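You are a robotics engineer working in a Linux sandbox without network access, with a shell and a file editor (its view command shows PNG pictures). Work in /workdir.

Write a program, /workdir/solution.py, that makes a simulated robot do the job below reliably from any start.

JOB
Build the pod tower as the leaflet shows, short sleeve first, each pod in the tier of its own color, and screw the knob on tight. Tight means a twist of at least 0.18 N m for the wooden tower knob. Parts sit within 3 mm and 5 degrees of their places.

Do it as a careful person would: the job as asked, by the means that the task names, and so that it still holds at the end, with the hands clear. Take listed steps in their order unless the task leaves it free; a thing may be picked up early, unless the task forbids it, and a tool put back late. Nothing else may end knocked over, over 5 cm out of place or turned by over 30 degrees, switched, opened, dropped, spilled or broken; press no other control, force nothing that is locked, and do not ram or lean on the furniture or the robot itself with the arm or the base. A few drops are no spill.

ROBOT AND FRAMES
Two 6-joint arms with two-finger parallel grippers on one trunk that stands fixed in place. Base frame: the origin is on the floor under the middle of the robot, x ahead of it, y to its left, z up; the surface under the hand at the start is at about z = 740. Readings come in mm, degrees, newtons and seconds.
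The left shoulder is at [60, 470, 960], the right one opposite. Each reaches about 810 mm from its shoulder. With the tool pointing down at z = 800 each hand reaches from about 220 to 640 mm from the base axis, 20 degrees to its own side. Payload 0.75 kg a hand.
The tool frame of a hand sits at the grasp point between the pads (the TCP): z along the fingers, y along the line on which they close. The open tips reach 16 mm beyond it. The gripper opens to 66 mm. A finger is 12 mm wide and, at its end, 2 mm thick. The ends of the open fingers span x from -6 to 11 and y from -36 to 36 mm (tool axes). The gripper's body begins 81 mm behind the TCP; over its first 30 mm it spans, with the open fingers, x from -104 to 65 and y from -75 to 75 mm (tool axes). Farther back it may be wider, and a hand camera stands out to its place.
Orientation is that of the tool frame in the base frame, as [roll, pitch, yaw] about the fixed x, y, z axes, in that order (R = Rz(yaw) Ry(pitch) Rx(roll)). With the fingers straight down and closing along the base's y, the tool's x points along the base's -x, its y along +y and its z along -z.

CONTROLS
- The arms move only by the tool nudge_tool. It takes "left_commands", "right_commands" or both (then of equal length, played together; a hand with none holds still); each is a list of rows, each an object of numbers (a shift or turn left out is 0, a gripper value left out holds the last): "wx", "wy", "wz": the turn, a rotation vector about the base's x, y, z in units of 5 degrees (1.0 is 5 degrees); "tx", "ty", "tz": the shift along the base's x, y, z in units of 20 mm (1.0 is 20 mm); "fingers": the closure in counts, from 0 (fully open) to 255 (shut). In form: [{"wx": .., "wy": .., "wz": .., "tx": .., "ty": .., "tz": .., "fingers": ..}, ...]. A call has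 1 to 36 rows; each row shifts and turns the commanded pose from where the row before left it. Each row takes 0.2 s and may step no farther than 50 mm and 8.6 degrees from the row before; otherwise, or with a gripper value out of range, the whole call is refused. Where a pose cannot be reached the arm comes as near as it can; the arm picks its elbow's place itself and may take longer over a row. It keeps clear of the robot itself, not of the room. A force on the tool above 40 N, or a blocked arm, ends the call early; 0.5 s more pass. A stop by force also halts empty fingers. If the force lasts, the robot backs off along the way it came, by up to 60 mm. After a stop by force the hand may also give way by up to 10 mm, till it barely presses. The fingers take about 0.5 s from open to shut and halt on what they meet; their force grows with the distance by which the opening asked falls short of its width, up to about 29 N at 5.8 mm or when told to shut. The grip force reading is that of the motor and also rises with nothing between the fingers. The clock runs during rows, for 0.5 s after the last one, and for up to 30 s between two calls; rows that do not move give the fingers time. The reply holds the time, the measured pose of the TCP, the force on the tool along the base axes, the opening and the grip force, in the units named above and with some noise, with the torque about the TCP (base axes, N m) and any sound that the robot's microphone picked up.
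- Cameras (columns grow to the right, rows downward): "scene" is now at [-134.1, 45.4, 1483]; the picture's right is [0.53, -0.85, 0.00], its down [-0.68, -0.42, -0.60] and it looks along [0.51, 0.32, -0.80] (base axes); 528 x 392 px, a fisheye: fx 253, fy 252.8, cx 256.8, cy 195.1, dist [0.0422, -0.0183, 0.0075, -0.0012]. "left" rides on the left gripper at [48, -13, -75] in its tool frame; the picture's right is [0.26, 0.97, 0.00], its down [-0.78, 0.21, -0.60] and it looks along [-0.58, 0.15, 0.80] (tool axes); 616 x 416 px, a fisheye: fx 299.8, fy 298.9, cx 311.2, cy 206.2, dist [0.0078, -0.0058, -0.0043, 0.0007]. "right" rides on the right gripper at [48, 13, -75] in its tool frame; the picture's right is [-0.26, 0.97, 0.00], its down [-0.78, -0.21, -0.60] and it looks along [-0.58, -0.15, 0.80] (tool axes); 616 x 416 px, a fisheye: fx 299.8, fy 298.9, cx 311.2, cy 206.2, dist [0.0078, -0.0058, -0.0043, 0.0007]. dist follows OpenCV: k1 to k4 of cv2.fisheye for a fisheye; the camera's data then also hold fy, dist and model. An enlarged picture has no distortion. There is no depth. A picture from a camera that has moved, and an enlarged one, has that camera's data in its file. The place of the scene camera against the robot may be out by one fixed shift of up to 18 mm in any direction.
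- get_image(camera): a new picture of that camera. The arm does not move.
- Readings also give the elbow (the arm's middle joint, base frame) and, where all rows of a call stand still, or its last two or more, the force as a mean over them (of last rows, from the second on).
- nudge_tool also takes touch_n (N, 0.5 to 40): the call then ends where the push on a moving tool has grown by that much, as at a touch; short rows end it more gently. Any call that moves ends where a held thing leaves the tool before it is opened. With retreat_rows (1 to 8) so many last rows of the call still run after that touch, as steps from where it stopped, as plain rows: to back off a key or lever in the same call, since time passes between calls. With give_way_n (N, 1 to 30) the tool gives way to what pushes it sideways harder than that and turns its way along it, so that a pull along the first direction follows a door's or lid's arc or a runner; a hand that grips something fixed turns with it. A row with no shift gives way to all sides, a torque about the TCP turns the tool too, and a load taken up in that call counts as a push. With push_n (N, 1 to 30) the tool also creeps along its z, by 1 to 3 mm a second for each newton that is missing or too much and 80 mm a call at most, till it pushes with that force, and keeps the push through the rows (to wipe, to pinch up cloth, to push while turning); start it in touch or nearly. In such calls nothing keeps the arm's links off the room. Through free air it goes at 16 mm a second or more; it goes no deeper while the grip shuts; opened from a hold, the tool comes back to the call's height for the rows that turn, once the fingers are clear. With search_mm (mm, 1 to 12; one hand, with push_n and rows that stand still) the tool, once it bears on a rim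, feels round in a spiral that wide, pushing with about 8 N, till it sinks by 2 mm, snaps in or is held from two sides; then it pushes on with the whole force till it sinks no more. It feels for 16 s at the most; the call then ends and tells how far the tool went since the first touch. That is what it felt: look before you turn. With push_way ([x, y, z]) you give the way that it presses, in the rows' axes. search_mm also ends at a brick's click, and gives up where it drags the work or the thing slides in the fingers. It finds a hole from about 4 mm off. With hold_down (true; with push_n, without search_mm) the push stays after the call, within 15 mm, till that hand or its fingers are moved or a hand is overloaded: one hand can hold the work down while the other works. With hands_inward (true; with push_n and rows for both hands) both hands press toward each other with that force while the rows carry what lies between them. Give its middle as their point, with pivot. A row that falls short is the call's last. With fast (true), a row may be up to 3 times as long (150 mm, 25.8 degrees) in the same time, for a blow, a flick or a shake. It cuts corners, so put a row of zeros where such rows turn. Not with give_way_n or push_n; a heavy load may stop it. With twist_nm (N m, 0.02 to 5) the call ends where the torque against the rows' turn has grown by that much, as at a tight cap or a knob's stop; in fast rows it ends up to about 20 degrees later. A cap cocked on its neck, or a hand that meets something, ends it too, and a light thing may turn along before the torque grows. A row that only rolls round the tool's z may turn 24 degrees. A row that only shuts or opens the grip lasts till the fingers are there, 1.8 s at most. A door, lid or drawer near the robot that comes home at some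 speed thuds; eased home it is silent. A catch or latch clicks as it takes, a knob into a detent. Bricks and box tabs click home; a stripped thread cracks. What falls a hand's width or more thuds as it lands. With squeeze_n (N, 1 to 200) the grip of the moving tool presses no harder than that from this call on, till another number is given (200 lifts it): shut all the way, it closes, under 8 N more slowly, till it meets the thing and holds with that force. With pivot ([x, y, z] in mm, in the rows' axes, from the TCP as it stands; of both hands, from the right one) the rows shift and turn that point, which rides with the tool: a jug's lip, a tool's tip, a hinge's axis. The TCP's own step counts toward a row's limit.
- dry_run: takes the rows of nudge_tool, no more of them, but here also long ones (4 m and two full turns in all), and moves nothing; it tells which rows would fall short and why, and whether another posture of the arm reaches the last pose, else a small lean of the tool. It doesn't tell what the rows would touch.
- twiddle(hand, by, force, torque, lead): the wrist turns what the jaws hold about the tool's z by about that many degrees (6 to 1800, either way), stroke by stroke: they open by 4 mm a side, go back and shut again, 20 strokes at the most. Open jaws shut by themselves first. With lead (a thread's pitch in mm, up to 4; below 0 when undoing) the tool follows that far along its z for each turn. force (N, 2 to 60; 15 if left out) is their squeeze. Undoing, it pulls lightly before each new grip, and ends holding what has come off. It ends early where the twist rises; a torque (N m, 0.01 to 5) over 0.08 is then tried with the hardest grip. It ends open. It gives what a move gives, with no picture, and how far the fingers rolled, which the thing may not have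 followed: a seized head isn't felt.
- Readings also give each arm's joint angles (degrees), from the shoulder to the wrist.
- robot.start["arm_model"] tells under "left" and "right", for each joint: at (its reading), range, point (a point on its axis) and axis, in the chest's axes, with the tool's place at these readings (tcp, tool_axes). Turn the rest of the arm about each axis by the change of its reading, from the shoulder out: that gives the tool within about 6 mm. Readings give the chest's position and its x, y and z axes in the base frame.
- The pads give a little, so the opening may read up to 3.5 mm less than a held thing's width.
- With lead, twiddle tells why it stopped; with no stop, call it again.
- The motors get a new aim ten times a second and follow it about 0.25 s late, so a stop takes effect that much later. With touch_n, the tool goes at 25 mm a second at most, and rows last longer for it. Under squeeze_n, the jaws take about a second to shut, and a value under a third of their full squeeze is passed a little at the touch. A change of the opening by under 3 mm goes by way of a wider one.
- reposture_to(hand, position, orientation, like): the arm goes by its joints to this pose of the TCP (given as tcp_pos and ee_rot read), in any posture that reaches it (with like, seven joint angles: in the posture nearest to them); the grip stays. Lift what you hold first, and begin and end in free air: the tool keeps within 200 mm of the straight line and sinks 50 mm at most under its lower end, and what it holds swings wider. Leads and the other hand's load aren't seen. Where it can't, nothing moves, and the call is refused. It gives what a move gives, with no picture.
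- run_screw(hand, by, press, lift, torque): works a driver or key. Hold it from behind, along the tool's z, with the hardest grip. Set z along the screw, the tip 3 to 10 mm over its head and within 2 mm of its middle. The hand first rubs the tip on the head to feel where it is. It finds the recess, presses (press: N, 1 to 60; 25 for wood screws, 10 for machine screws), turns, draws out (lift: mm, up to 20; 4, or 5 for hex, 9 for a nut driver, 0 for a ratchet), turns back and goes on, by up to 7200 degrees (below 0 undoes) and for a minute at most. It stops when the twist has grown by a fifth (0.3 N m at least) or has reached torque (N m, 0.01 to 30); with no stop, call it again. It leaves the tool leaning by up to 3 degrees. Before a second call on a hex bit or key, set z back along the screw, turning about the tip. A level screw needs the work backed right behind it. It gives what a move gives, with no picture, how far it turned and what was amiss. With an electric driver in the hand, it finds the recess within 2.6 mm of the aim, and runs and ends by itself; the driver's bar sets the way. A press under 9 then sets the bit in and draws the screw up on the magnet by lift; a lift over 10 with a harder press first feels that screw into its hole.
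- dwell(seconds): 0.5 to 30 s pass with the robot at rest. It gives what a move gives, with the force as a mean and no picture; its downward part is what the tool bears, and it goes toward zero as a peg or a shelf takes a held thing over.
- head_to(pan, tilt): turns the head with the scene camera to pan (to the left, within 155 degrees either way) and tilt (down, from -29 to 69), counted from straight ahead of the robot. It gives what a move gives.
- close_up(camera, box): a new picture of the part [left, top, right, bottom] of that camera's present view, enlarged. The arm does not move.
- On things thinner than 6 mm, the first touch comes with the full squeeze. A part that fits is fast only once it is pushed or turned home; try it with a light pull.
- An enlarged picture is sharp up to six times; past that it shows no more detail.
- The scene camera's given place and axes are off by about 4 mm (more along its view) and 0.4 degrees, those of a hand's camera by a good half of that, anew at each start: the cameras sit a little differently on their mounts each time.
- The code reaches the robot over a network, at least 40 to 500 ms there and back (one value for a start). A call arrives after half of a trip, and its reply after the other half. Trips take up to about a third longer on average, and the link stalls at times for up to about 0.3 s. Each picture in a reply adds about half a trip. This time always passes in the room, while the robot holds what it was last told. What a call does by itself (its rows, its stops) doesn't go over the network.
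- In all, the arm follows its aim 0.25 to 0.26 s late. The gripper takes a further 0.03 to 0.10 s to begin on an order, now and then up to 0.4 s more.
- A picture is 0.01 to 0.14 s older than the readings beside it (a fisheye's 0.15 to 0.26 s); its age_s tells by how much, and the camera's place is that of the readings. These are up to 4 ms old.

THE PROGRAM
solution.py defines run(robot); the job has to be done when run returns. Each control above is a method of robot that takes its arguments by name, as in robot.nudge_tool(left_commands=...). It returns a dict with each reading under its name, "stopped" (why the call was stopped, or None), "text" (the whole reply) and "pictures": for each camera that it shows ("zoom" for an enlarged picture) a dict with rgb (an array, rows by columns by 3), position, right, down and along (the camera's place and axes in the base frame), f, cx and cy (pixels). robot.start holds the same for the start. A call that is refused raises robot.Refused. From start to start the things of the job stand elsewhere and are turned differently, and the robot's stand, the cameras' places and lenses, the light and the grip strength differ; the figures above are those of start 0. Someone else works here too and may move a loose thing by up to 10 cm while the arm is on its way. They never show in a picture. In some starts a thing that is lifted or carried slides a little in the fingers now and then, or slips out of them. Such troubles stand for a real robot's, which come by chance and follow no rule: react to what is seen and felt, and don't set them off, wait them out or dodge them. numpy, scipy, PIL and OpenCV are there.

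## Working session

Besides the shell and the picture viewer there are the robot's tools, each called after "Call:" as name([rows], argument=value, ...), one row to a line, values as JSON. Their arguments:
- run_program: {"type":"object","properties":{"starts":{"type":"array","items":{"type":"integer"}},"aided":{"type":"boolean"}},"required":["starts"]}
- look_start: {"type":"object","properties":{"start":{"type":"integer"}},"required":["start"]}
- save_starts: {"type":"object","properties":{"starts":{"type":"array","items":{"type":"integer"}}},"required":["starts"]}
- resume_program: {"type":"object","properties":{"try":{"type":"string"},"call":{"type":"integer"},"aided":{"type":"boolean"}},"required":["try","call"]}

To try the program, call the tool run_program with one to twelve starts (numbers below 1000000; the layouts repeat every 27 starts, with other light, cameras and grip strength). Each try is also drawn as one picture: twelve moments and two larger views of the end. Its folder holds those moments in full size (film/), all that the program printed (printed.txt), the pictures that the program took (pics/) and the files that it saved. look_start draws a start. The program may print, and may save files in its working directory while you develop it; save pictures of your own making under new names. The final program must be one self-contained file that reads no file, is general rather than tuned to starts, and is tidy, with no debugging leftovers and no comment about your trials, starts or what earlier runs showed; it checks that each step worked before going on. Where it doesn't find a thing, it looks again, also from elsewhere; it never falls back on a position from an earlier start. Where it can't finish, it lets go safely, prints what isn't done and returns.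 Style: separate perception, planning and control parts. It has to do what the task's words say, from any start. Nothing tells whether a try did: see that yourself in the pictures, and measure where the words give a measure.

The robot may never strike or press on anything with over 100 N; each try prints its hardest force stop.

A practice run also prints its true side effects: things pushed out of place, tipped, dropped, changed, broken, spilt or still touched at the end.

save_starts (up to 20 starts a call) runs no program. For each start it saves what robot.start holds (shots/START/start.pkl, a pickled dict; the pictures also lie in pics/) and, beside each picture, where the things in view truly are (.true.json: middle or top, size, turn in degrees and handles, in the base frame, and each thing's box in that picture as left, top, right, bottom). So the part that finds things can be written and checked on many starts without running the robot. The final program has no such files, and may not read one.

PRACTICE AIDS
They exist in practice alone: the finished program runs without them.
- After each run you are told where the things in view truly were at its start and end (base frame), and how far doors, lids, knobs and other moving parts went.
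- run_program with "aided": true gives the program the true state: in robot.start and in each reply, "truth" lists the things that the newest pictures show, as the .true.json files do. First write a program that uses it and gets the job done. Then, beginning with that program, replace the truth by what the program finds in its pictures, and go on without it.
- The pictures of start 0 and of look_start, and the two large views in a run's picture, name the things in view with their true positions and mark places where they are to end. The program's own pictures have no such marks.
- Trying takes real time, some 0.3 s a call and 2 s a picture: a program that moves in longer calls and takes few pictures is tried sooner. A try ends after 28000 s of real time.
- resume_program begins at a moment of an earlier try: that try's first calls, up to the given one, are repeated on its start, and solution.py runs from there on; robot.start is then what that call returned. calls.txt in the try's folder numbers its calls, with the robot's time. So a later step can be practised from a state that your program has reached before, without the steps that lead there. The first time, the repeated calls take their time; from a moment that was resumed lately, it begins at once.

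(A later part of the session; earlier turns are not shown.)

```bash
cd /workdir; cat dev/src/45_world*; cat dev/src/60_arm*
```

```text
# ======================================================================================
# Perception: keeping track of what stands where
# ======================================================================================

BY_HAND = (4, 4, 2, 0.4, 0.4, 5)  # spread of a resting part's pose as a hand's camera sees it


@dataclass
class World:
    """What is known to stand on the table. The tower begins with the foot; unsure parts may be on it.

    Clutter is the height of whatever else stands there. Strangers marks where that stood at first,
    and where something was wrongly taken for a part.
    """

    table: np.ndarray
    clutter: np.ndarray
    strangers: np.ndarray
    tower: list
    loose: list
    unsure: list = ()

    @property
    def foot(self):
        return self.tower[0]

    @property
    def tip(self):
        return self.foot.pose.to_world([0, 0, POST_TOP])

    @property
    def complete(self):
        """Whether all parts are in the tower, with the knob down on the ferrule."""
        return len(self.tower) == len(ALL_KINDS) and self.tower[-1].pose.p[2] < self.tower[-2].corners[:, 2].max() + 2.5

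    @property
    def parts(self):
        return [*self.tower, *self.loose, *self.unsure]

    def without(self, part):
        return replace(self, tower=[p for p in self.tower if p is not part], loose=[p for p in self.loose if p is not part])

    def found(self, part):
        """The world with one more part: in the tower if it sits on one of the next seats, or is a knob on the stud."""
        kind, seats = self.open_seats()
        for seat in seats if part.kind == kind and part.pose.lean < 7 else ():
            off = part.pose.p - seat.p
            if norm(off[:2]) < 5 and (off[2] < 2.5 or kind == "knob"):
                seated = part.at(Pose(seat.p + (kind == "knob") * off[2] * UP, rz(part.pose.yaw)))
                return replace(self, tower=self.tower + [seated])
        return replace(self, loose=self.loose + [part])

    def skew(self, part):
        """How far a square part is turned against the foot."""
        return wrap(part.pose.yaw - self.foot.pose.yaw, 90)

    def perched(self, part):
        """Whether a loose part rests on something other than the table, or in a hole of a loose tier."""
        return (part.corners[:, 2].min() > TABLE + 4 or all(abs(part.pose.lean - r.lean) > 5 for r in part.shape.rests())
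                or any(overlap(part, other) and other.shape.square > part.shape.square for other in self.loose))

    def missing(self, held=()):
        """The kinds of the parts whose whereabouts aren't known."""
        return list((Counter(ALL_KINDS) - Counter(part.kind for part in [*self.parts, *held])).elements())

    def open_seats(self):
        """The kind of part that comes next, and its seats that are still empty."""
        for kind, bearer, seats in STEPS:
            base = next(part.pose for part in self.tower if part.kind == bearer)
            taken = [part.pose.p for part in self.tower if part.kind == kind]
            empty = [base @ seat for seat in seats if all(norm((base @ seat).p - place) > 25 for place in taken)]
            if empty:
                return kind, empty
        return None, []

    def ahead(self, kind, foot_pose):
        """The world as it will be when that kind's turn has come, with the foot at that pose."""
        world = replace(self, tower=[part.moved(foot_pose @ self.foot.pose.inv()) for part in self.tower])
        while world.open_seats()[0] not in (kind, None):
            earlier, seats = world.open_seats()
            world.tower = world.tower + [Part(earlier, seat) for seat in seats]
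            world.loose = [part for part in world.loose if part.kind != earlier]
        return world


def first_world(view, witnesses=()):
    """The world as a mosaic shows it before the work begins."""
    table = table_top(view)
    parts = find_parts(view, ALL_KINDS, distance_to(table) < 15, witnesses=witnesses)
    clutter, feet = clutter_heights(view, parts, table), [part for part in parts if part.kind == "foot"]
    return World(table, clutter, clutter > 0, feet, [part for part in parts if part not in feet])


def search_table(view, world, held=(), spread=ON_TABLE):
    """The world with those of its missing parts added that the view shows, upright or fallen."""
    sight, doubtful = view.behind(world.parts), distance_to(world.strangers | ~world.table) < 15
    found = [part for part in find_parts(sight, world.missing(held), world.table & (world.clutter < 100), True, spread)
             if not any(overlap(part, other) for other in world.parts)
             and (not look_up(doubtful, part.middle) or refit(sight, part, spread)[1] > SURE_MATCH)]
    return replace(world, tower=[p for p in found if p.kind == "foot"] or world.tower,
                   loose=world.loose + [p for p in found if p.kind != "foot"])


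def changed_patches(earlier, later):
    """The middles of the patches, the largest first, in which two mosaics differ more than their worlds do."""
    (before, old), (after, new) = earlier, later
    fresh = [p for p in new.parts if all(p.kind != q.kind or norm(p.middle - q.middle) > 4 for q in old.parts)]
    explained = after.covered_by(fresh, 4) | (after.covered_by(old.parts, 8) & bare_table(after)[1])
    change = (after.differs(before) & ~explained).astype(np.uint8)
    change = cv2.morphologyEx(cv2.morphologyEx(change, cv2.MORPH_OPEN, disc(3)), cv2.MORPH_CLOSE, disc(6))
    _, _, stats, middles = cv2.connectedComponentsWithStats(change)
    return [middles[k] for k in np.argsort(-stats[:, cv2.CC_STAT_AREA]) if k and stats[k, cv2.CC_STAT_AREA] > 120]


def layer_of(bearer, tower):
    """A square part of the tower with the pods that it bears."""
    return [part for part in tower if part.shape.paint == bearer.shape.paint]


def turned_layers(view, parts):
    """The tower's parts, with the foot and each tier turned about the post as the view shows them."""
    for bearer in [part for part in parts if part.shape.square]:
        layer = layer_of(bearer, parts)
        sight = view.behind(part for part in parts if part not in layer)
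        motion = best_motion([sight], layer, yaws_about(bearer.pose.p, range(-8, 9)), flat_shifts(1, 1), 1.0)
        finer = fit([sight], [part.moved(motion) for part in layer], bearer.pose, (1, 1, 0.3, 1, 1, 2), (1.5, 1.2, 0.8))[0]
        spin = nudge(Pose(bearer.pose.p), [0, 0, 0, 0, 0, (finer @ motion).yaw])
        parts = [part.moved(spin) if part in layer else part for part in parts]
    return parts


def track_tower(view, tower, unsure):
    """The tower as the view shows it; as it was, if too much of it is covered."""
    base = tower[0].pose
    for (reach, step, angles), extra in itertools.product(((6, 2, [0]), (130, 5, range(-45, 46, 6))),
                                                          [list(unsure)] * bool(unsure) + [[]]):
        parts = tower + extra
        motion = best_motion([view], parts, yaws_about(base.p, angles), flat_shifts(reach, step), 0.6 * step)
        finer, share = fit([view], [part.moved(motion) for part in parts], Pose(motion.to_world(base.p)), ON_TABLE)
        if share > FAIR_MATCH:
            parts = turned_layers(view, [part.moved(finer @ motion) for part in parts])
            finer, share = fit([view], parts, Pose(parts[0].pose.p), (2, 2, 0.01, 0.01, 0.01, 0.01), (1.2, 0.8))
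            if share > GOOD_MATCH:
                return [part.at(Pose(part.pose.p + (finer.to_world(base.p) - base.p) * [1, 1, 0], rz(part.pose.yaw)))
                        for part in parts[:len(tower)]]
    return tower


def track_loose(view, world, change):
    """The loose parts that are still in their places, or may be so out of sight."""
    loose = []
    for part in world.loose:
        sight = view.behind(world.without(part).parts)
        if sight.share_in_sight(part) < 0.4:
            loose.append(part)
            continue
        seen, match = refit(sight, part)
        if match > FAIR_MATCH:
            loose.append(seen)
        elif change[view.covered_by([part])].mean() < 0.1:
            loose.append(part)
    return loose


def seating(view, world, part):
    """A part where the view shows it, on its seat or higher up, and the share of its edges that show there."""
    sight = view.behind(world.parts)
    turns = yaws_about(part.pose.p, range(-8, 9, 2) if part.shape.square else [0])
    highest = POD_BODY if part.kind.endswith("pod") else world.tip[2] - part.pose.p[2]
    best = (part, 0.0)
    for rises in (np.zeros(1), np.arange(3, highest + 1)):
        seen = part.moved(best_motion([sight], [part], turns, rises[:, None] * UP, 1.0))
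        motion, share = fit([sight], [seen], Pose(seen.middle), (0.7, 0.7, 1.2, 1, 1, 2), (1.5, 1.2, 0.8))
        if share > best[1] + 0.05:
            best = (seen.moved(motion), share)
    return best


def check_seats(view, world, held):
    """The world with those missing parts added that sit on the tower's next seats, or are stuck above them."""
    kind, seats = world.open_seats()
    matches = [seating(view, world, Part(kind, seat)) for seat in seats if kind in world.missing(held)]
    for seen, match in sorted(matches, key=lambda option: -option[1]):
        if match > GOOD_MATCH and kind in world.missing(held):
            world = world.found(seen)
    return world


def updated_world(view, earlier, world, held):
    """The world as a new mosaic shows it."""
    tower = world.tower and track_tower(view.behind(world.loose), world.tower, world.unsure)
    world = replace(world, tower=tower, loose=track_loose(view, world, view.differs(earlier)), unsure=())
    world = search_table(view, check_seats(view, world, held) if tower else world, held)
    return replace(world, clutter=clutter_heights(view, world.parts, world.table))


def sight_part(view, part):
    """A resting part as a hand's camera sees it, and how well it matches there."""
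    part = part.moved(best_motion([view], [part], [Pose()], flat_shifts(9, 1.5), 1.5))
    motion, share = fit([view], [part], Pose(part.middle), BY_HAND)
    return part.moved(motion), share * min(1.0, 0.7 + view.painted(part.moved(motion))[0])


def sight_load(view, tool, load):
    """The held part in the tool's frame, which it may have slid or swung in, and how well it matches."""
    pads, part = tool @ Pose(PADS), load.moved(tool)
    expected, options = max(view.share_in_sight(part), 0.1), []
    swings = [nudge(pads, [0, 0, 0, 0, angle, 0]) for angle in (0, -5, 5, -10, 10, -16, 16, -23, 23, -31, 31)]
    spins = [nudge(part.pose, [0, 0, 0, 0, 0, angle]) for angle in range(-32, 33, 7) if load.shape.square]
    for swing, reach in [(Pose(), 0), (Pose(), 3)] + [(swing, 12) for swing in swings] + [(spin, 3) for spin in spins]:
        steps = np.arange(-reach, reach + 1.0)
        seen = part.moved(best_motion([view], [part], [swing], lattice(steps, [0], steps) @ tool.R.T, 1.0))
        motion, share = fit([view], [seen], pads, (2, 0.7, 2, 1, 4, 1), (2.0, 1.2, 0.8, 0.6))
        seen = seen.moved(motion)
        share *= min(1.0, 0.15 + view.share_in_sight(seen) / expected)
        change = norm(seen.middle - part.middle) + norm(turn_of(seen.pose.R @ part.pose.R.T))
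        options.append((share - min(0.003 * change, 0.04), seen.moved(tool.inv()), share))
    return max(options, key=lambda option: option[0])[1:]


def sight_tower(views, world, bearer):
    """The motion that takes the foot or a tier to where a hand's camera sees it, and how well the tower matches."""
    motion = best_motion(views, world.tower, [Pose()], flat_shifts(6, 1.5), 1.2)
    top = Pose(motion.to_world(bearer.pose.to_world([0, 0, bearer.shape.height])))
    finer, share = fit(views, [part.moved(motion) for part in world.tower], top, (3, 3, 2, 0.5, 0.5, 1.5), (2.0, 1.5, 1.0))
    motion, layer = finer @ motion, layer_of(bearer, world.tower)
    views = [view.behind(part.moved(motion) for part in world.tower if part not in layer) for view in views]
    finer, _ = fit(views, [part.moved(motion) for part in layer], top, (1, 1, 1, 0.3, 0.3, 1.5), (1.2, 0.8, 0.6))
    return finer @ motion, share


class Eyes:
    """Takes the pictures."""

    def __init__(self, robot):
        self.robot = robot
        self.lenses = {hand: Camera(robot.get_image(camera=hand)["pictures"][hand]) for hand in HANDS}
        self.correction = Pose()
        self.tiles = []

    def _enlarged(self, name, camera, middle, half):
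        corner = np.clip(middle - half, 0, camera.size - 2 * half).astype(int).tolist()
        reply = self.robot.close_up(camera=name, box=corner + [c + 2 * half for c in corner])
        return Camera(reply["pictures"]["zoom"])

    def face_table(self):
        self.robot.head_to(pan=0, tilt=48)
        self.robot.dwell(seconds=0.5)
        self.tiles = [Camera(self.robot.get_image(camera="scene")["pictures"]["scene"])]

    def scene(self, anew=True):
        """The whole table as a mosaic of the scene camera's enlarged pictures."""
        whole = self.tiles[0]
        if anew:
            self.tiles[1:] = [self._enlarged("scene", whole, whole.project([480, y, TABLE]), 72) for y in (-430, 0, 430)]
        return View(mosaic([tile.at(self.correction @ tile.told) for tile in self.tiles]))

    def hand(self, arm, focus=None):
        """What a hand's camera sees, enlarged about the points of focus if there are any."""
        if focus is None:
            camera = Camera(self.robot.get_image(camera=arm.hand)["pictures"][arm.hand])
        else:
            lens = self.lenses[arm.hand].at(arm.tool @ arm.model.mount)
            pixels = np.clip(lens.project(focus), 0, lens.size)
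            half = int(np.clip(np.ptp(pixels, axis=0).max() / 2 + 30, 60, 150))
            camera = self._enlarged(arm.hand, lens, (pixels.min(0) + pixels.max(0)) / 2, half)
        return View(arm.model.locate(camera), [fingers_at(arm.tool, arm.opening)])

# ======================================================================================
# Control: moving the soft arms
# ======================================================================================

TOUCH = 12.0  # N


def eased(seconds):
    """Shares of the way at the end of each row, for a soft start and stop."""
    count = max(1, int(np.ceil(seconds / 0.2)))
    if count < 3:
        return np.arange(1, count + 1) / count
    steps = np.r_[0.3, 0.7, np.ones(count - 1), 0.7, 0.3, 0.1]
    return np.cumsum(steps) / steps.sum()


class Arm:
    """Drives one arm along joint paths, making up for the lag that weight and friction cause."""

    def __init__(self, robot, hand):
        self.robot, self.hand = robot, hand
        self.model = ArmModel(hand)
        self.slack = np.zeros(6)  # how far the joints' aims lie from where they would rest without friction
        self.load = None  # the held part, in the tool's frame
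        self.note(robot.start)

    def note(self, reply):
        self.reply = reply
        axes = Rotation.from_euler("xyz", reply[self.hand + "_ee_rot"], degrees=True).as_matrix()
        told = np.delete(reply[self.hand + "_joint angles"], 2)
        solved = inverse(self.hand, Pose(reply[self.hand + "_tcp_pos"], axes))
        self.q = solved if abs(solved - told).max() < 1 else told
        self.opening = reply[self.hand + "_grip_width"]
        self.twist = reply[self.hand + "_ft_torque"][2]

    @property
    def tool(self):
        return self.model.tool(self.q)

    def sag(self, q):
        """How far the joints' aims lie above the readings under the arm's own weight."""
        elbow, wrist, tool = arm_points(self.hand, q)
        out = rz(-SIDE[self.hand] * q[0])[:, 0]
        hand = wrist + 0.4 * (tool.p - wrist)
        levers = np.array([wrist - SHOULDER[self.hand], hand - elbow]) @ out / 1000
        return np.array([0, -2.6 * levers[0], -1.5 * levers[1], 0, 0, 0])

    def play(self, q):
        """How far a moving joint lags behind its aim; the shoulder's friction grows with its load."""
        return np.array([0.12, max(0.3, -0.55 * self.sag(q)[1]), 0.33, 0.07, 0.07, 0.0])

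    def rows_along(self, path):
        """Rows that take the readings through the path, and the joints' aims and slack after them."""
        aim = self.q + self.sag(self.q) + self.slack
        pose, before, rows = forward(self.hand, aim), self.q, []
        slack = np.clip(self.slack, -self.play(self.q), self.play(self.q))
        for q in path:
            moving = abs(q - before) > 0.04
            slack = np.where(moving, self.play(q) * np.sign(q - before), slack)
            aim = q + self.sag(q) + slack
            ahead = forward(self.hand, aim)
            shift, spin = ahead.p - pose.p, turn_of(ahead.R @ pose.R.T)
            parts = int(max(norm(shift) / 48, norm(spin) / 8.2)) + 1
            values = np.r_[shift / 20, spin / 5] / parts
            rows += [dict(zip(("tx", "ty", "tz", "wx", "wy", "wz"), values.tolist())) for _ in range(parts)]
            before, pose = np.where(moving, q, before), ahead
        return rows, aim, slack

    def follow(self, path, rest=0, contact=False, **options):
        """Runs along a joint path; tells whether it got through without a stop."""
        if not np.isfinite(path).all():
            return False
        rows, aim, slack = self.rows_along(path)
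        rows += [{"tx": 0.0} for _ in range(rest)]
        before = self.q
        for begin in range(0, len(rows), 36):
            self.note(self.robot.nudge_tool(**{self.hand + "_commands": rows[begin:begin + 36]}, **options))
            if self.reply["stopped"] or any("out of reach" in key for key in self.reply):
                self.slack = np.zeros(6)
                return False
        self.slack = aim - self.q - self.sag(self.q)
        if not contact:
            dragged = (abs(self.q - before) > 0.12) & ((self.q - before) * slack > 0)
            self.slack = np.where(dragged, slack, np.clip(self.slack, -self.play(self.q), self.play(self.q)))
        return True

    def swing(self, corners, speed=200.0):
        """Goes through a list of joint angles along straight lines in joint space."""
        path = []
        for a, b in zip([self.q, *corners], corners):
            places = np.array([forward(self.hand, q).p for q in np.linspace(a, b, 7)])
            seconds = max(norm(np.diff(places, axis=0)).sum() / speed, abs(b - a).max() / (0.18 * speed))
            path += [a + share * (b - a) for share in eased(seconds) if seconds > 0]
        return self.follow(path, rest=1)

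    def line(self, goal, speed=80.0, **options):
        """Takes the tool along a straight line to a true pose."""
        start = self.tool
        seconds = max(norm(goal.p - start.p) / speed, norm(turn_of(goal.R @ start.R.T)) / (0.25 * speed))
        return self.follow([self.model.joints(start.toward(goal, share)) for share in eased(seconds)], **options)

    def haul(self, goal):
        """Drags something heavy to a pose, leading the soft joints by as much as they have fallen short."""
        lead = np.zeros(6)
        for _ in range(4):
            start = self.tool
            shares = eased(max(norm(goal.p - start.p) / 40, 1.0))
            path = [self.model.joints(start.toward(goal, share)) + min(row / 4, 1) * lead for row, share in enumerate(shares, 1)]
            if not self.follow(path, contact=True) or norm(goal.p - self.tool.p) < 8:
                break
            lead = np.clip(lead + 0.9 * (self.model.joints(goal) - self.q), -8, 8)

    def miss(self, goal, point):
        """The way from a point of the tool to where it is with the tool at the goal."""
        return goal.to_world(point) - self.tool.to_world(point)

    def steer(self, miss, point, drop=0.0):
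        """Lowers the wrist, and takes a point of the tool sideways by the wrist's own joints, which stick least."""
        wrist = self.tool.to_world([0, 0, -WRIST_TO_TCP])
        swing = np.degrees(0.9 * np.cross(UP, miss) / (self.tool.to_world(point) - wrist)[2])
        return self.follow([self.model.joints(nudge(Pose(wrist), [0, 0, -drop, *swing]) @ self.tool)])

    def settle(self, goal, point, tolerance):
        """Corrects the pose until the readings put that point of the tool at the goal, or at least near it."""
        for _ in range(9):
            miss, crooked = self.miss(goal, point), norm(turn_of(goal.R @ self.tool.R.T))
            roughly = norm(miss[:2]) < 3 and abs(miss[2]) < 1.7 and crooked < 1.8
            if roughly and norm(miss[:2]) < tolerance:
                return True
            if not (self.steer(miss, point) if roughly else self.line(goal, 25)):
                return False
        miss, crooked = self.miss(goal, point), norm(turn_of(goal.R @ self.tool.R.T))
        return norm(miss[:2]) < 2 * tolerance and abs(miss[2]) < 3.2 and crooked < 4

    def glide(self, goal, point, tolerance, steps=10):
        """Brings a point of the tool down to the goal in short steps, so that no big joint has to turn back."""
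        for step in range(steps + 1):
            miss = self.miss(goal, point)
            if norm(miss[:2]) < tolerance * (1 + step / steps) and miss[2] > -1:
                return True
            if step == steps or norm(miss[:2]) > 7 or not self.steer(miss, point, np.clip(-miss[2], 0, 3)):
                break
        return False

    def lower(self, goal, allowance):
        """Goes down gently to a pose, or till it meets something; tells whether it got to within the allowance."""
        for beyond in (0, 4, 7):
            free = self.line(goal.shifted(-beyond * UP), 25, contact=True, touch_n=TOUCH)
            if self.tool.p[2] - goal.p[2] < allowance:
                return True
            if not free:
                break
        return False

    def relax(self):
        """Stops pushing against whatever the hand touches."""
        self.follow([self.q])

    def fingers(self, opening):
        count = float(np.clip(255 * (1 - opening / FULL_OPENING), 0, 255))
        self.note(self.robot.nudge_tool(**{self.hand + "_commands": [{"fingers": count}]}))
```

```bash
cd /workdir; cat dev/src/50_plan*
```

```text
# ======================================================================================
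# Planning: room, grips, routes and places
# ======================================================================================

JOINT_LOW = np.array([-170, -100, 28, -130, 9, -170])
JOINT_HIGH = np.array([170, 69.7, 150, 130, 120, 170])
JOINT_COMFORT = np.array([20, 20, 30, 40, 28, 20])
TRUNK = 175.0  # how near the wrist may come to the robot's axis
LIFT = 45.0  # how far a part is lifted straight up
HOVER = 17.0  # how far over the post's tip a part waits
STROKE = 160.0  # the tool rolls this far to either side when it screws

# For each sort of seat: tilts of the tool, whether the grips are makeshift, and from what cost on they are tried.
USUAL_GRIPS = [(range(-170, 181, 10), False, 0.0), (range(-175, 180, 10), False, 2.5)]
GRIP_STYLES = {"post": USUAL_GRIPS, "tier": USUAL_GRIPS, "thread": [(range(1), False, 0.0)],
               "table": USUAL_GRIPS + [(range(-175, 181, 5), True, np.inf)]}


class Room:
    """Tells how near the gripper comes to the things on the table."""

    def __init__(self, world):
        heights = world.clutter
        for part in world.parts:
            for solid in part.shape.solids:
                corners = part.pose.to_world(solid.corners)
                top = np.round(corners[:, 2].max() - TABLE)
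                if part.shape.square and part.pose.lean > 1:
                    slope = (corners[solid.corners[:, 2].argmax()] - level_points(CELL)) @ part.pose.R[:, 2]
                    top = np.minimum(top, 2 * np.ceil(slope / part.pose.R[2, 2] / 2))
                heights = np.maximum(heights, footprint(corners) * top)
        self.levels = np.unique(np.maximum(heights, 1))
        self.distances = np.stack([distance_to(heights >= level) for level in self.levels], -1)

    def gap(self, points):
        above = np.maximum(points[:, 2:] - TABLE - self.levels, 0)
        return np.sqrt((look_up(self.distances, points) ** 2 + above ** 2).min())

    def perches(self, camera, pixel, shape):
        """Places on a camera's line of sight, not hidden from it, near which such a part might rest on something."""
        places, reach, apart = [], max(shape.height, shape.radius) / 2 + 5, max(20, shape.radius / 3)
        for point in camera.on_level(np.tile(pixel, (40, 1)), TABLE + np.linspace(205, 10, 40)):
            if min(self.gap(point[None]), point[2] - TABLE) < reach and (not places or norm(point - places[-1]) > apart):
                places.append(point)
            if not any(self.gap(near[None]) for near in point + ring(9, count=4)):
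                break
        return np.array(places)

    def gaps(self, tool, opening):
        """The room round the fingers and round the gripper's body."""
        fingers = tool.to_world(FINGER_POINTS + np.sign(FINGER_POINTS) * [0, opening / 2, 0])
        body = tool.to_world(BODY_POINTS)
        return self.gap(fingers) * (fingers[:, 2].min() > TABLE + 1.5), min(self.gap(body), body[:, 2].min() - TABLE)

    def crowding(self, tools, opening):
        """The cost of passing through these poses; infinite where one of them doesn't fit."""
        worst = 0.0
        for tool in tools:
            fingers, body = self.gaps(tool, opening)
            if fingers < 2 or body < 8:
                return np.inf
            worst = max(worst, 1.5 * max(0, 1 - fingers / 9) ** 2 + 2 * max(0, 1 - body / 30) ** 2)
        return worst

    def leeway(self, tool, opening, load=None):
        """The least room round the gripper and round a part that it holds."""
        room = min(*self.gaps(tool, opening), tool.p[2] - TABLE)
        if load is None:
            return room
        points = load.moved(tool).pose.to_world(load.shape.cloud)
        return min(room, self.gap(points), points[:, 2].min() - TABLE)


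def posture_cost(q):
    """How awkward joint angles are; infinite out of reach or beyond their limits."""
    margin = np.minimum(q - JOINT_LOW, JOINT_HIGH - q)
    cost = (np.maximum(0, 1 - margin / JOINT_COMFORT) ** 2).sum(-1) + 0.3 * (q[..., 3] / 90) ** 2
    return np.where((margin >= 0).all(-1), cost, np.inf)


def first(plans):
    return next(filter(None, plans), None)


def cheapest(bounds, further_cost, limit=np.inf):
    """The index with the least sum of its bound and its further cost, and that sum."""
    best = None
    for index in np.argsort(bounds):
        if bounds[index] >= limit - 0.05:
            break
        cost = bounds[index] + further_cost(index)
        if cost < limit:
            best, limit = index, cost
    return best, np.inf if best is None else limit


def grips_at(part, tilt, makeshift=False):
    """Poses of the tool on the part, tilted so against its axis, with the jaws level and pointing down.

    Makeshift grips get to more places: they use the very tips, may be aslant, and take a square hub by its edges.
    """
    shape = part.shape
    azimuths = np.arange(0, 360, 10 if makeshift else 90 if shape.square else 15)
    axes = np.array([tool_axes(azimuth, tilt) for azimuth in azimuths if not shape.square or abs(wrap(azimuth, 90)) <= 30])
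    tools = part.pose @ Pose([0, 0, shape.pinch + 3 * makeshift] - axes @ (TIPS if makeshift else PADS), axes)
    tips = tools.p[:, 2] + (tools.R[:, 2] @ lattice(FINGER[0, 1:3], [0], FINGER[0, :1]).T).min(1)
    floor = max(part.corners[:, 2].min() + 3 + shape.square * (TIER_PLATE + 1), TABLE + makeshift * (TIER_PLATE + 2.5))
    tools = tools.shifted(np.maximum(floor - tips, 0)[:, None] * UP)
    return tools[(abs(tools.R[:, 2, 1]) < (0.4 if makeshift else 0.13)) & (tools.R[:, 2, 2] < -0.45)]


def backed_off(tool):
    """The pose from which the hand looks at a part and then moves in on it."""
    back = np.maximum(45, (TABLE + 72 - tool.p[..., 2]) / -tool.R[..., 2, 2])
    return tool.shifted(-back[..., None] * tool.R[..., 2])


def wide_open(shape):
    return min(shape.width + 18, FULL_OPENING)


def just_open(shape):
    return shape.width + 10


@dataclass
class Seat:
    """A place for a part, the height over it from which it is lowered, and from how high it may slide home."""

    pose: Pose
    entry: float
    slide: float
    on: str
    bearer: Part = None


def tower_seats(world):
    """The seats of the leaflet's next step."""
    kind, poses = world.open_seats()
    if kind.endswith("pod"):
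        tier = next(part for part in world.tower if part.kind == kind.replace("pod", "tier"))
        return [Seat(pose, POD_BODY + 22, 14, "tier", tier) for pose in poses]
    to_tip = world.tip[2] - poses[0].p[2]
    if kind == "knob":
        return [Seat(poses[0], to_tip + HOVER, 0, "thread", world.foot)]
    return [Seat(poses[0], to_tip + HOVER, min(55, to_tip - 10), "post", world.foot)]


@dataclass
class Placing:
    """How a held part is seated: its pose there, and the height over that at which it is let go."""

    cost: float
    hand: str
    seat: Seat
    goal: Pose
    release: float


@dataclass
class Transfer:
    """How a part is taken to a seat; the grip is the tool's pose in the part's frame."""

    cost: float
    part: Part
    grip: Pose
    placing: Placing


class Planner:
    """Chooses hands, grips and routes in a given world. With some whim, it leaves the beaten track."""

    def __init__(self, world, models, whim=0):
        self.world, self.models, self.room = world, models, Room(world)
        self.whim, self.dice = min(0.4 * whim, 1.2), np.random.default_rng(whim)
        self._grips = {}

    def given(self, world):
        return Planner(world, self.models)

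    def strain(self, hand, tools):
        spare = norm((tools.p - WRIST_TO_TCP * tools.R[..., 2])[..., :2]) - TRUNK
        return posture_cost(self.models[hand].joints(tools)) + np.where(spare > 0, np.maximum(1 - spare / 60, 0) ** 2, np.inf)

    def approach_strain(self, hand, tools):
        return (self.strain(hand, tools) + self.strain(hand, backed_off(tools))) / 2

    def approach_crowding(self, part, tool):
        return self.room.crowding([tool.toward(backed_off(tool), s) for s in (0, 0.3, 0.6, 1)], wide_open(part.shape))

    def release_height(self, shape, tool, seat):
        """The lowest height over the seat at which the fingers can let go, and the cost of getting there."""
        best = (np.inf, None)
        for height in (0, 3, 6, 10, 14, 18, 25, 32, 40, 47, 54):
            fall = 1.4 * height / max(seat.slide, 1)
            if height <= seat.slide and fall < best[0]:
                cost = self.room.crowding([tool.shifted(height * UP)], just_open(shape)) + fall
                best = min(best, (cost, height), key=lambda option: option[0])
        if best[1] is None:
            return best
        way = [tool.shifted(h * UP) for h in np.linspace(seat.entry, best[1], 4, endpoint=False)]
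        return best[0] + 0.3 * self.room.crowding(way, shape.width), best[1]

    def release_for(self, hand, shape, tool, seat):
        """The height at which to let go of a part that this pose of the tool would seat; None if it can't be done."""
        height = self.release_height(shape, tool, seat)[1]
        if height is not None and all(np.isfinite(self.strain(hand, tool.shifted(h * UP))) for h in (height, seat.entry)):
            return height
        return None

    def placing(self, hand, shape, grip, seats, limit=np.inf):
        """The best way to seat a part that is held with that grip, or None."""
        options = [(seat, seat.pose @ Pose(R=rz(spin)) @ flip) for seat in seats for flip in shape.flips()
                   for spin in range(0, 360, 90 if shape.square else 15)]
        tools = Pose.stack([goal for _, goal in options]) @ grip
        bounds = sum(self.strain(hand, tools.shifted(height * UP)) for height in (seats[0].slide / 2, seats[0].entry)) / 2
        bounds[(abs(tools.R[:, 2, 1]) > 0.3) | (tools.R[:, 2, 2] > -0.4)] = np.inf
        if seats[0].on == "thread":
            bounds += np.nan_to_num(abs(self.models[hand].joints(tools)[:, 5] - STROKE * SIDE[hand])) / 60
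        releases = {}

        def further_cost(index):
            cost, releases[index] = self.release_height(shape, tools[index], options[index][0])
            return cost

        index, cost = cheapest(bounds + self.whim * self.dice.random(len(bounds)), further_cost, limit)
        return None if index is None else Placing(cost, hand, *options[index], releases[index])

    def grips(self, part, tilts, makeshift):
        """For each hand and tilt: the least costs of its grips, the hand, the part and the tool's poses."""
        if (part, tilts, makeshift) not in self._grips:
            groups = self._grips[part, tilts, makeshift] = []
            for tilt, flip in itertools.product(tilts, part.shape.flips()):
                tools = grips_at(part.at(part.pose @ flip), tilt, makeshift)
                for hand in HANDS if len(tools.p) and (abs(tilt) <= 90 or not part.shape.two_way) else ():
                    bounds = self.approach_strain(hand, tools) + 0.3 * self.strain(hand, tools.shifted(LIFT * UP))
                    bounds += 1.5 * (tools.R[:, 2, 2] + 1) + 0.5 * (tilt < 0) + self.whim * self.dice.random(len(bounds))
                    groups.append((bounds, hand, part, tools))
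        return self._grips[part, tilts, makeshift]

    def transfer(self, parts, seats, enough=0.0):
        """The best way to take one of the parts to one of the seats, or the first good enough; else None."""
        best, limit = None, np.inf
        for tilts, makeshift, wanted_above in GRIP_STYLES[seats[0].on]:
            groups = [group for part in parts if limit >= wanted_above for group in self.grips(part, tilts, makeshift)]
            for bounds, hand, part, tools in sorted(groups, key=lambda group: group[0].min()):
                index, cost = cheapest(bounds, lambda i: self.approach_crowding(part, tools[i]), limit)
                if index is not None:
                    grip = part.pose.inv() @ tools[index]
                    placing = self.placing(hand, part.shape, grip, seats, limit - cost)
                    if placing:
                        limit = cost + placing.cost
                        best = Transfer(limit, part, grip, placing)
                if limit < enough:
                    return best
        return best

    def peeks(self, hand, hover, load, lens):
        """Two poses near the hover from which the hand's camera sees the stud past its load, from different sides."""
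        tip, mount, width = self.world.tip, self.models[hand].mount, load.shape.width
        stud = np.concatenate([ring(5, z, 6) for z in (0, -6, -12)]) + tip
        tools = Pose.stack([hover.shifted(shift) for rise in (12, -28) for out in (35, 60, 90, 120) for shift in ring(out, rise, 12)])
        sight = Sight(lens.at(mount), [fingers_at(Pose(), width), load])
        costs = self.strain(hand, tools) / 4 + norm(tools.p - hover.p) / 100
        for index in range(len(costs)):
            points, foot = tools[index].to_local(stud), self.world.foot.moved(tools[index].inv())
            costs[index] += 4 * np.mean(~sight.unhidden(points, foot) | ~lens.shows(sight.camera.project(points), 30))
        ways, poses = unit((tools @ mount).p - tip), []
        for _ in range(2):
            index, _ = cheapest(costs, lambda i: 0 if self.room.leeway(tools[i], width, load) > 15 else np.inf, 3.5)
            if index is not None:
                poses.append(tools[index])
                costs += 3.5 * np.maximum(0, 1 - norm(ways - ways[index]) / 0.55)
        return poses

    def route(self, hand, start, end, opening, load=None, margin=25):
        """Joint angles to pass through, no higher up than it takes to keep clear of everything."""
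        model = self.models[hand]
        ends = [model.tool(q) for q in (start, end)]
        at_ends = [self.room.leeway(tool, opening, load) for tool in ends]

        def shortfall(corners):
            worst = 0.0
            for a, b in zip(corners, corners[1:]):
                for share in np.linspace(0, 1, int(abs(b - a)[:5].max() / 2.5 + abs(b - a)[5] / 12) + 2)[1:]:
                    tool = model.tool(a + share * (b - a))
                    need = min(margin, *(room - 3 + 0.3 * norm(tool.p - e.p) for room, e in zip(at_ends, ends)))
                    worst = max(worst, need - self.room.leeway(tool, opening, load))
            return worst

        routes = []
        for level in TABLE + np.array([0, 110, 150, 190, 230, 270, 320]):
            corners = [start, raised(hand, start, level), raised(hand, end, level), end]
            routes.append((shortfall(corners), corners[1:]))
            if routes[-1][0] <= 0:
                break
        return min(routes, key=lambda option: option[0])[1]


def raised(hand, q, level):
    """The joint angles that lift the tool to a level, drawing it in as far as its reach demands."""
    _, wrist, tool = arm_points(hand, q)
    rise, out = level - tool.p[2], (wrist - SHOULDER[hand]) * [1, 1, 0]
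    if rise <= 0:
        return q
    reach = np.sqrt(max(585 ** 2 - (wrist[2] + rise - SHOULDER[hand][2]) ** 2, 0))
    higher = inverse(hand, tool.shifted(rise * UP - unit(out) * max(0, norm(out) - reach)))
    return higher if abs(higher - q)[3:].max() < 60 and higher[4] < JOINT_HIGH[4] else np.r_[higher[:3], q[3:]]


def lookouts(planner, hand, lens, points, bearings):
    """Easy postures with the arm at those bearings, the camera's places, and which of the points it shows from each."""
    model, options = planner.models[hand], []
    for bearing, out, height, tilt, twist, roll in lattice(bearings, (340, 450, 560), (120, 200, 290), (0, 20, 40),
                                                           (-35, 0, 35), (-130, -60, 0, 60, 130)):
        place = SHOULDER[hand] * [1, 1, 0] + out * rz(bearing)[:, 0] + (TABLE + height) * UP
        tool = Pose(place, tool_axes(bearing + twist, tilt, roll))
        if place[0] > 250 and planner.strain(hand, tool) < 0.6:
            camera = lens.at(tool @ model.mount)
            pixels = camera.project(points)
            plain = (pixels[:, 1] < 0.55 * camera.size[1]) | (abs(pixels[:, 0] - camera.centre[0]) < 0.13 * camera.size[0])
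            seen = camera.shows(pixels, 45) & plain & (norm(points - camera.pose.p) < 480)
            options.append((model.joints(tool), camera.pose.p, seen))
    return (np.array(column) for column in zip(*options))


def varied_lookouts(planner, hand, lens, lids):
    """Postures, each unlike those before it, from which the hand's camera sees many of the lids."""
    postures, _, seen = lookouts(planner, hand, lens, lids, heading(lids.mean(0) - SHOULDER[hand]) + np.array([-25, 0, 25]))
    scaled, counts = postures / [15, 12, 18, 22, 18, 70], seen.sum(1)
    novelty = np.where(counts >= 3, 3.0, 0.0)
    while novelty.max() > 0:
        index = (novelty * np.sqrt(counts)).argmax()
        novelty[index] = 0
        if planner.room.leeway(planner.models[hand].tool(postures[index]), FULL_OPENING) > 50:
            novelty = np.minimum(np.where(novelty == 3.0, 9.0, novelty), norm(scaled - scaled[index]))
            yield postures[index]


def searching_lookouts(planner, lenses, points, odds):
    """Hands and postures, each showing most of the points, weighted by their odds, that those before it left out."""
    options = [(hand, *option) for hand in HANDS
               for option in zip(*lookouts(planner, hand, lenses[hand], points, -SIDE[hand] * np.arange(-10, 80, 20)))]
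    eyes = np.array([eye for _, _, eye, _ in options])
    worth = np.array([seen * (eye - points)[:, 2] / np.maximum(norm(points - eye), 240) ** 3 for _, _, eye, seen in options])
    if planner.world.tower:
        tower = Solid(np.concatenate([part.corners for part in planner.world.tower]))
        for row, (_, _, eye, seen) in zip(worth, options):
            row[seen] *= ~tower.hides(points[seen], eye, -3)
    while (worth @ odds).max() > 0:
        index = (worth @ odds).argmax()
        hand, q, _, _ = options[index]
        if planner.room.leeway(planner.models[hand].tool(q), FULL_OPENING) > 35:
            odds = np.where(worth[index] > 0, 0.15 * odds, odds)
            worth *= np.minimum(0.2 + norm(eyes - eyes[index]) / 170, 1)[:, None]
            yield hand, q
        worth[index] = 0
```

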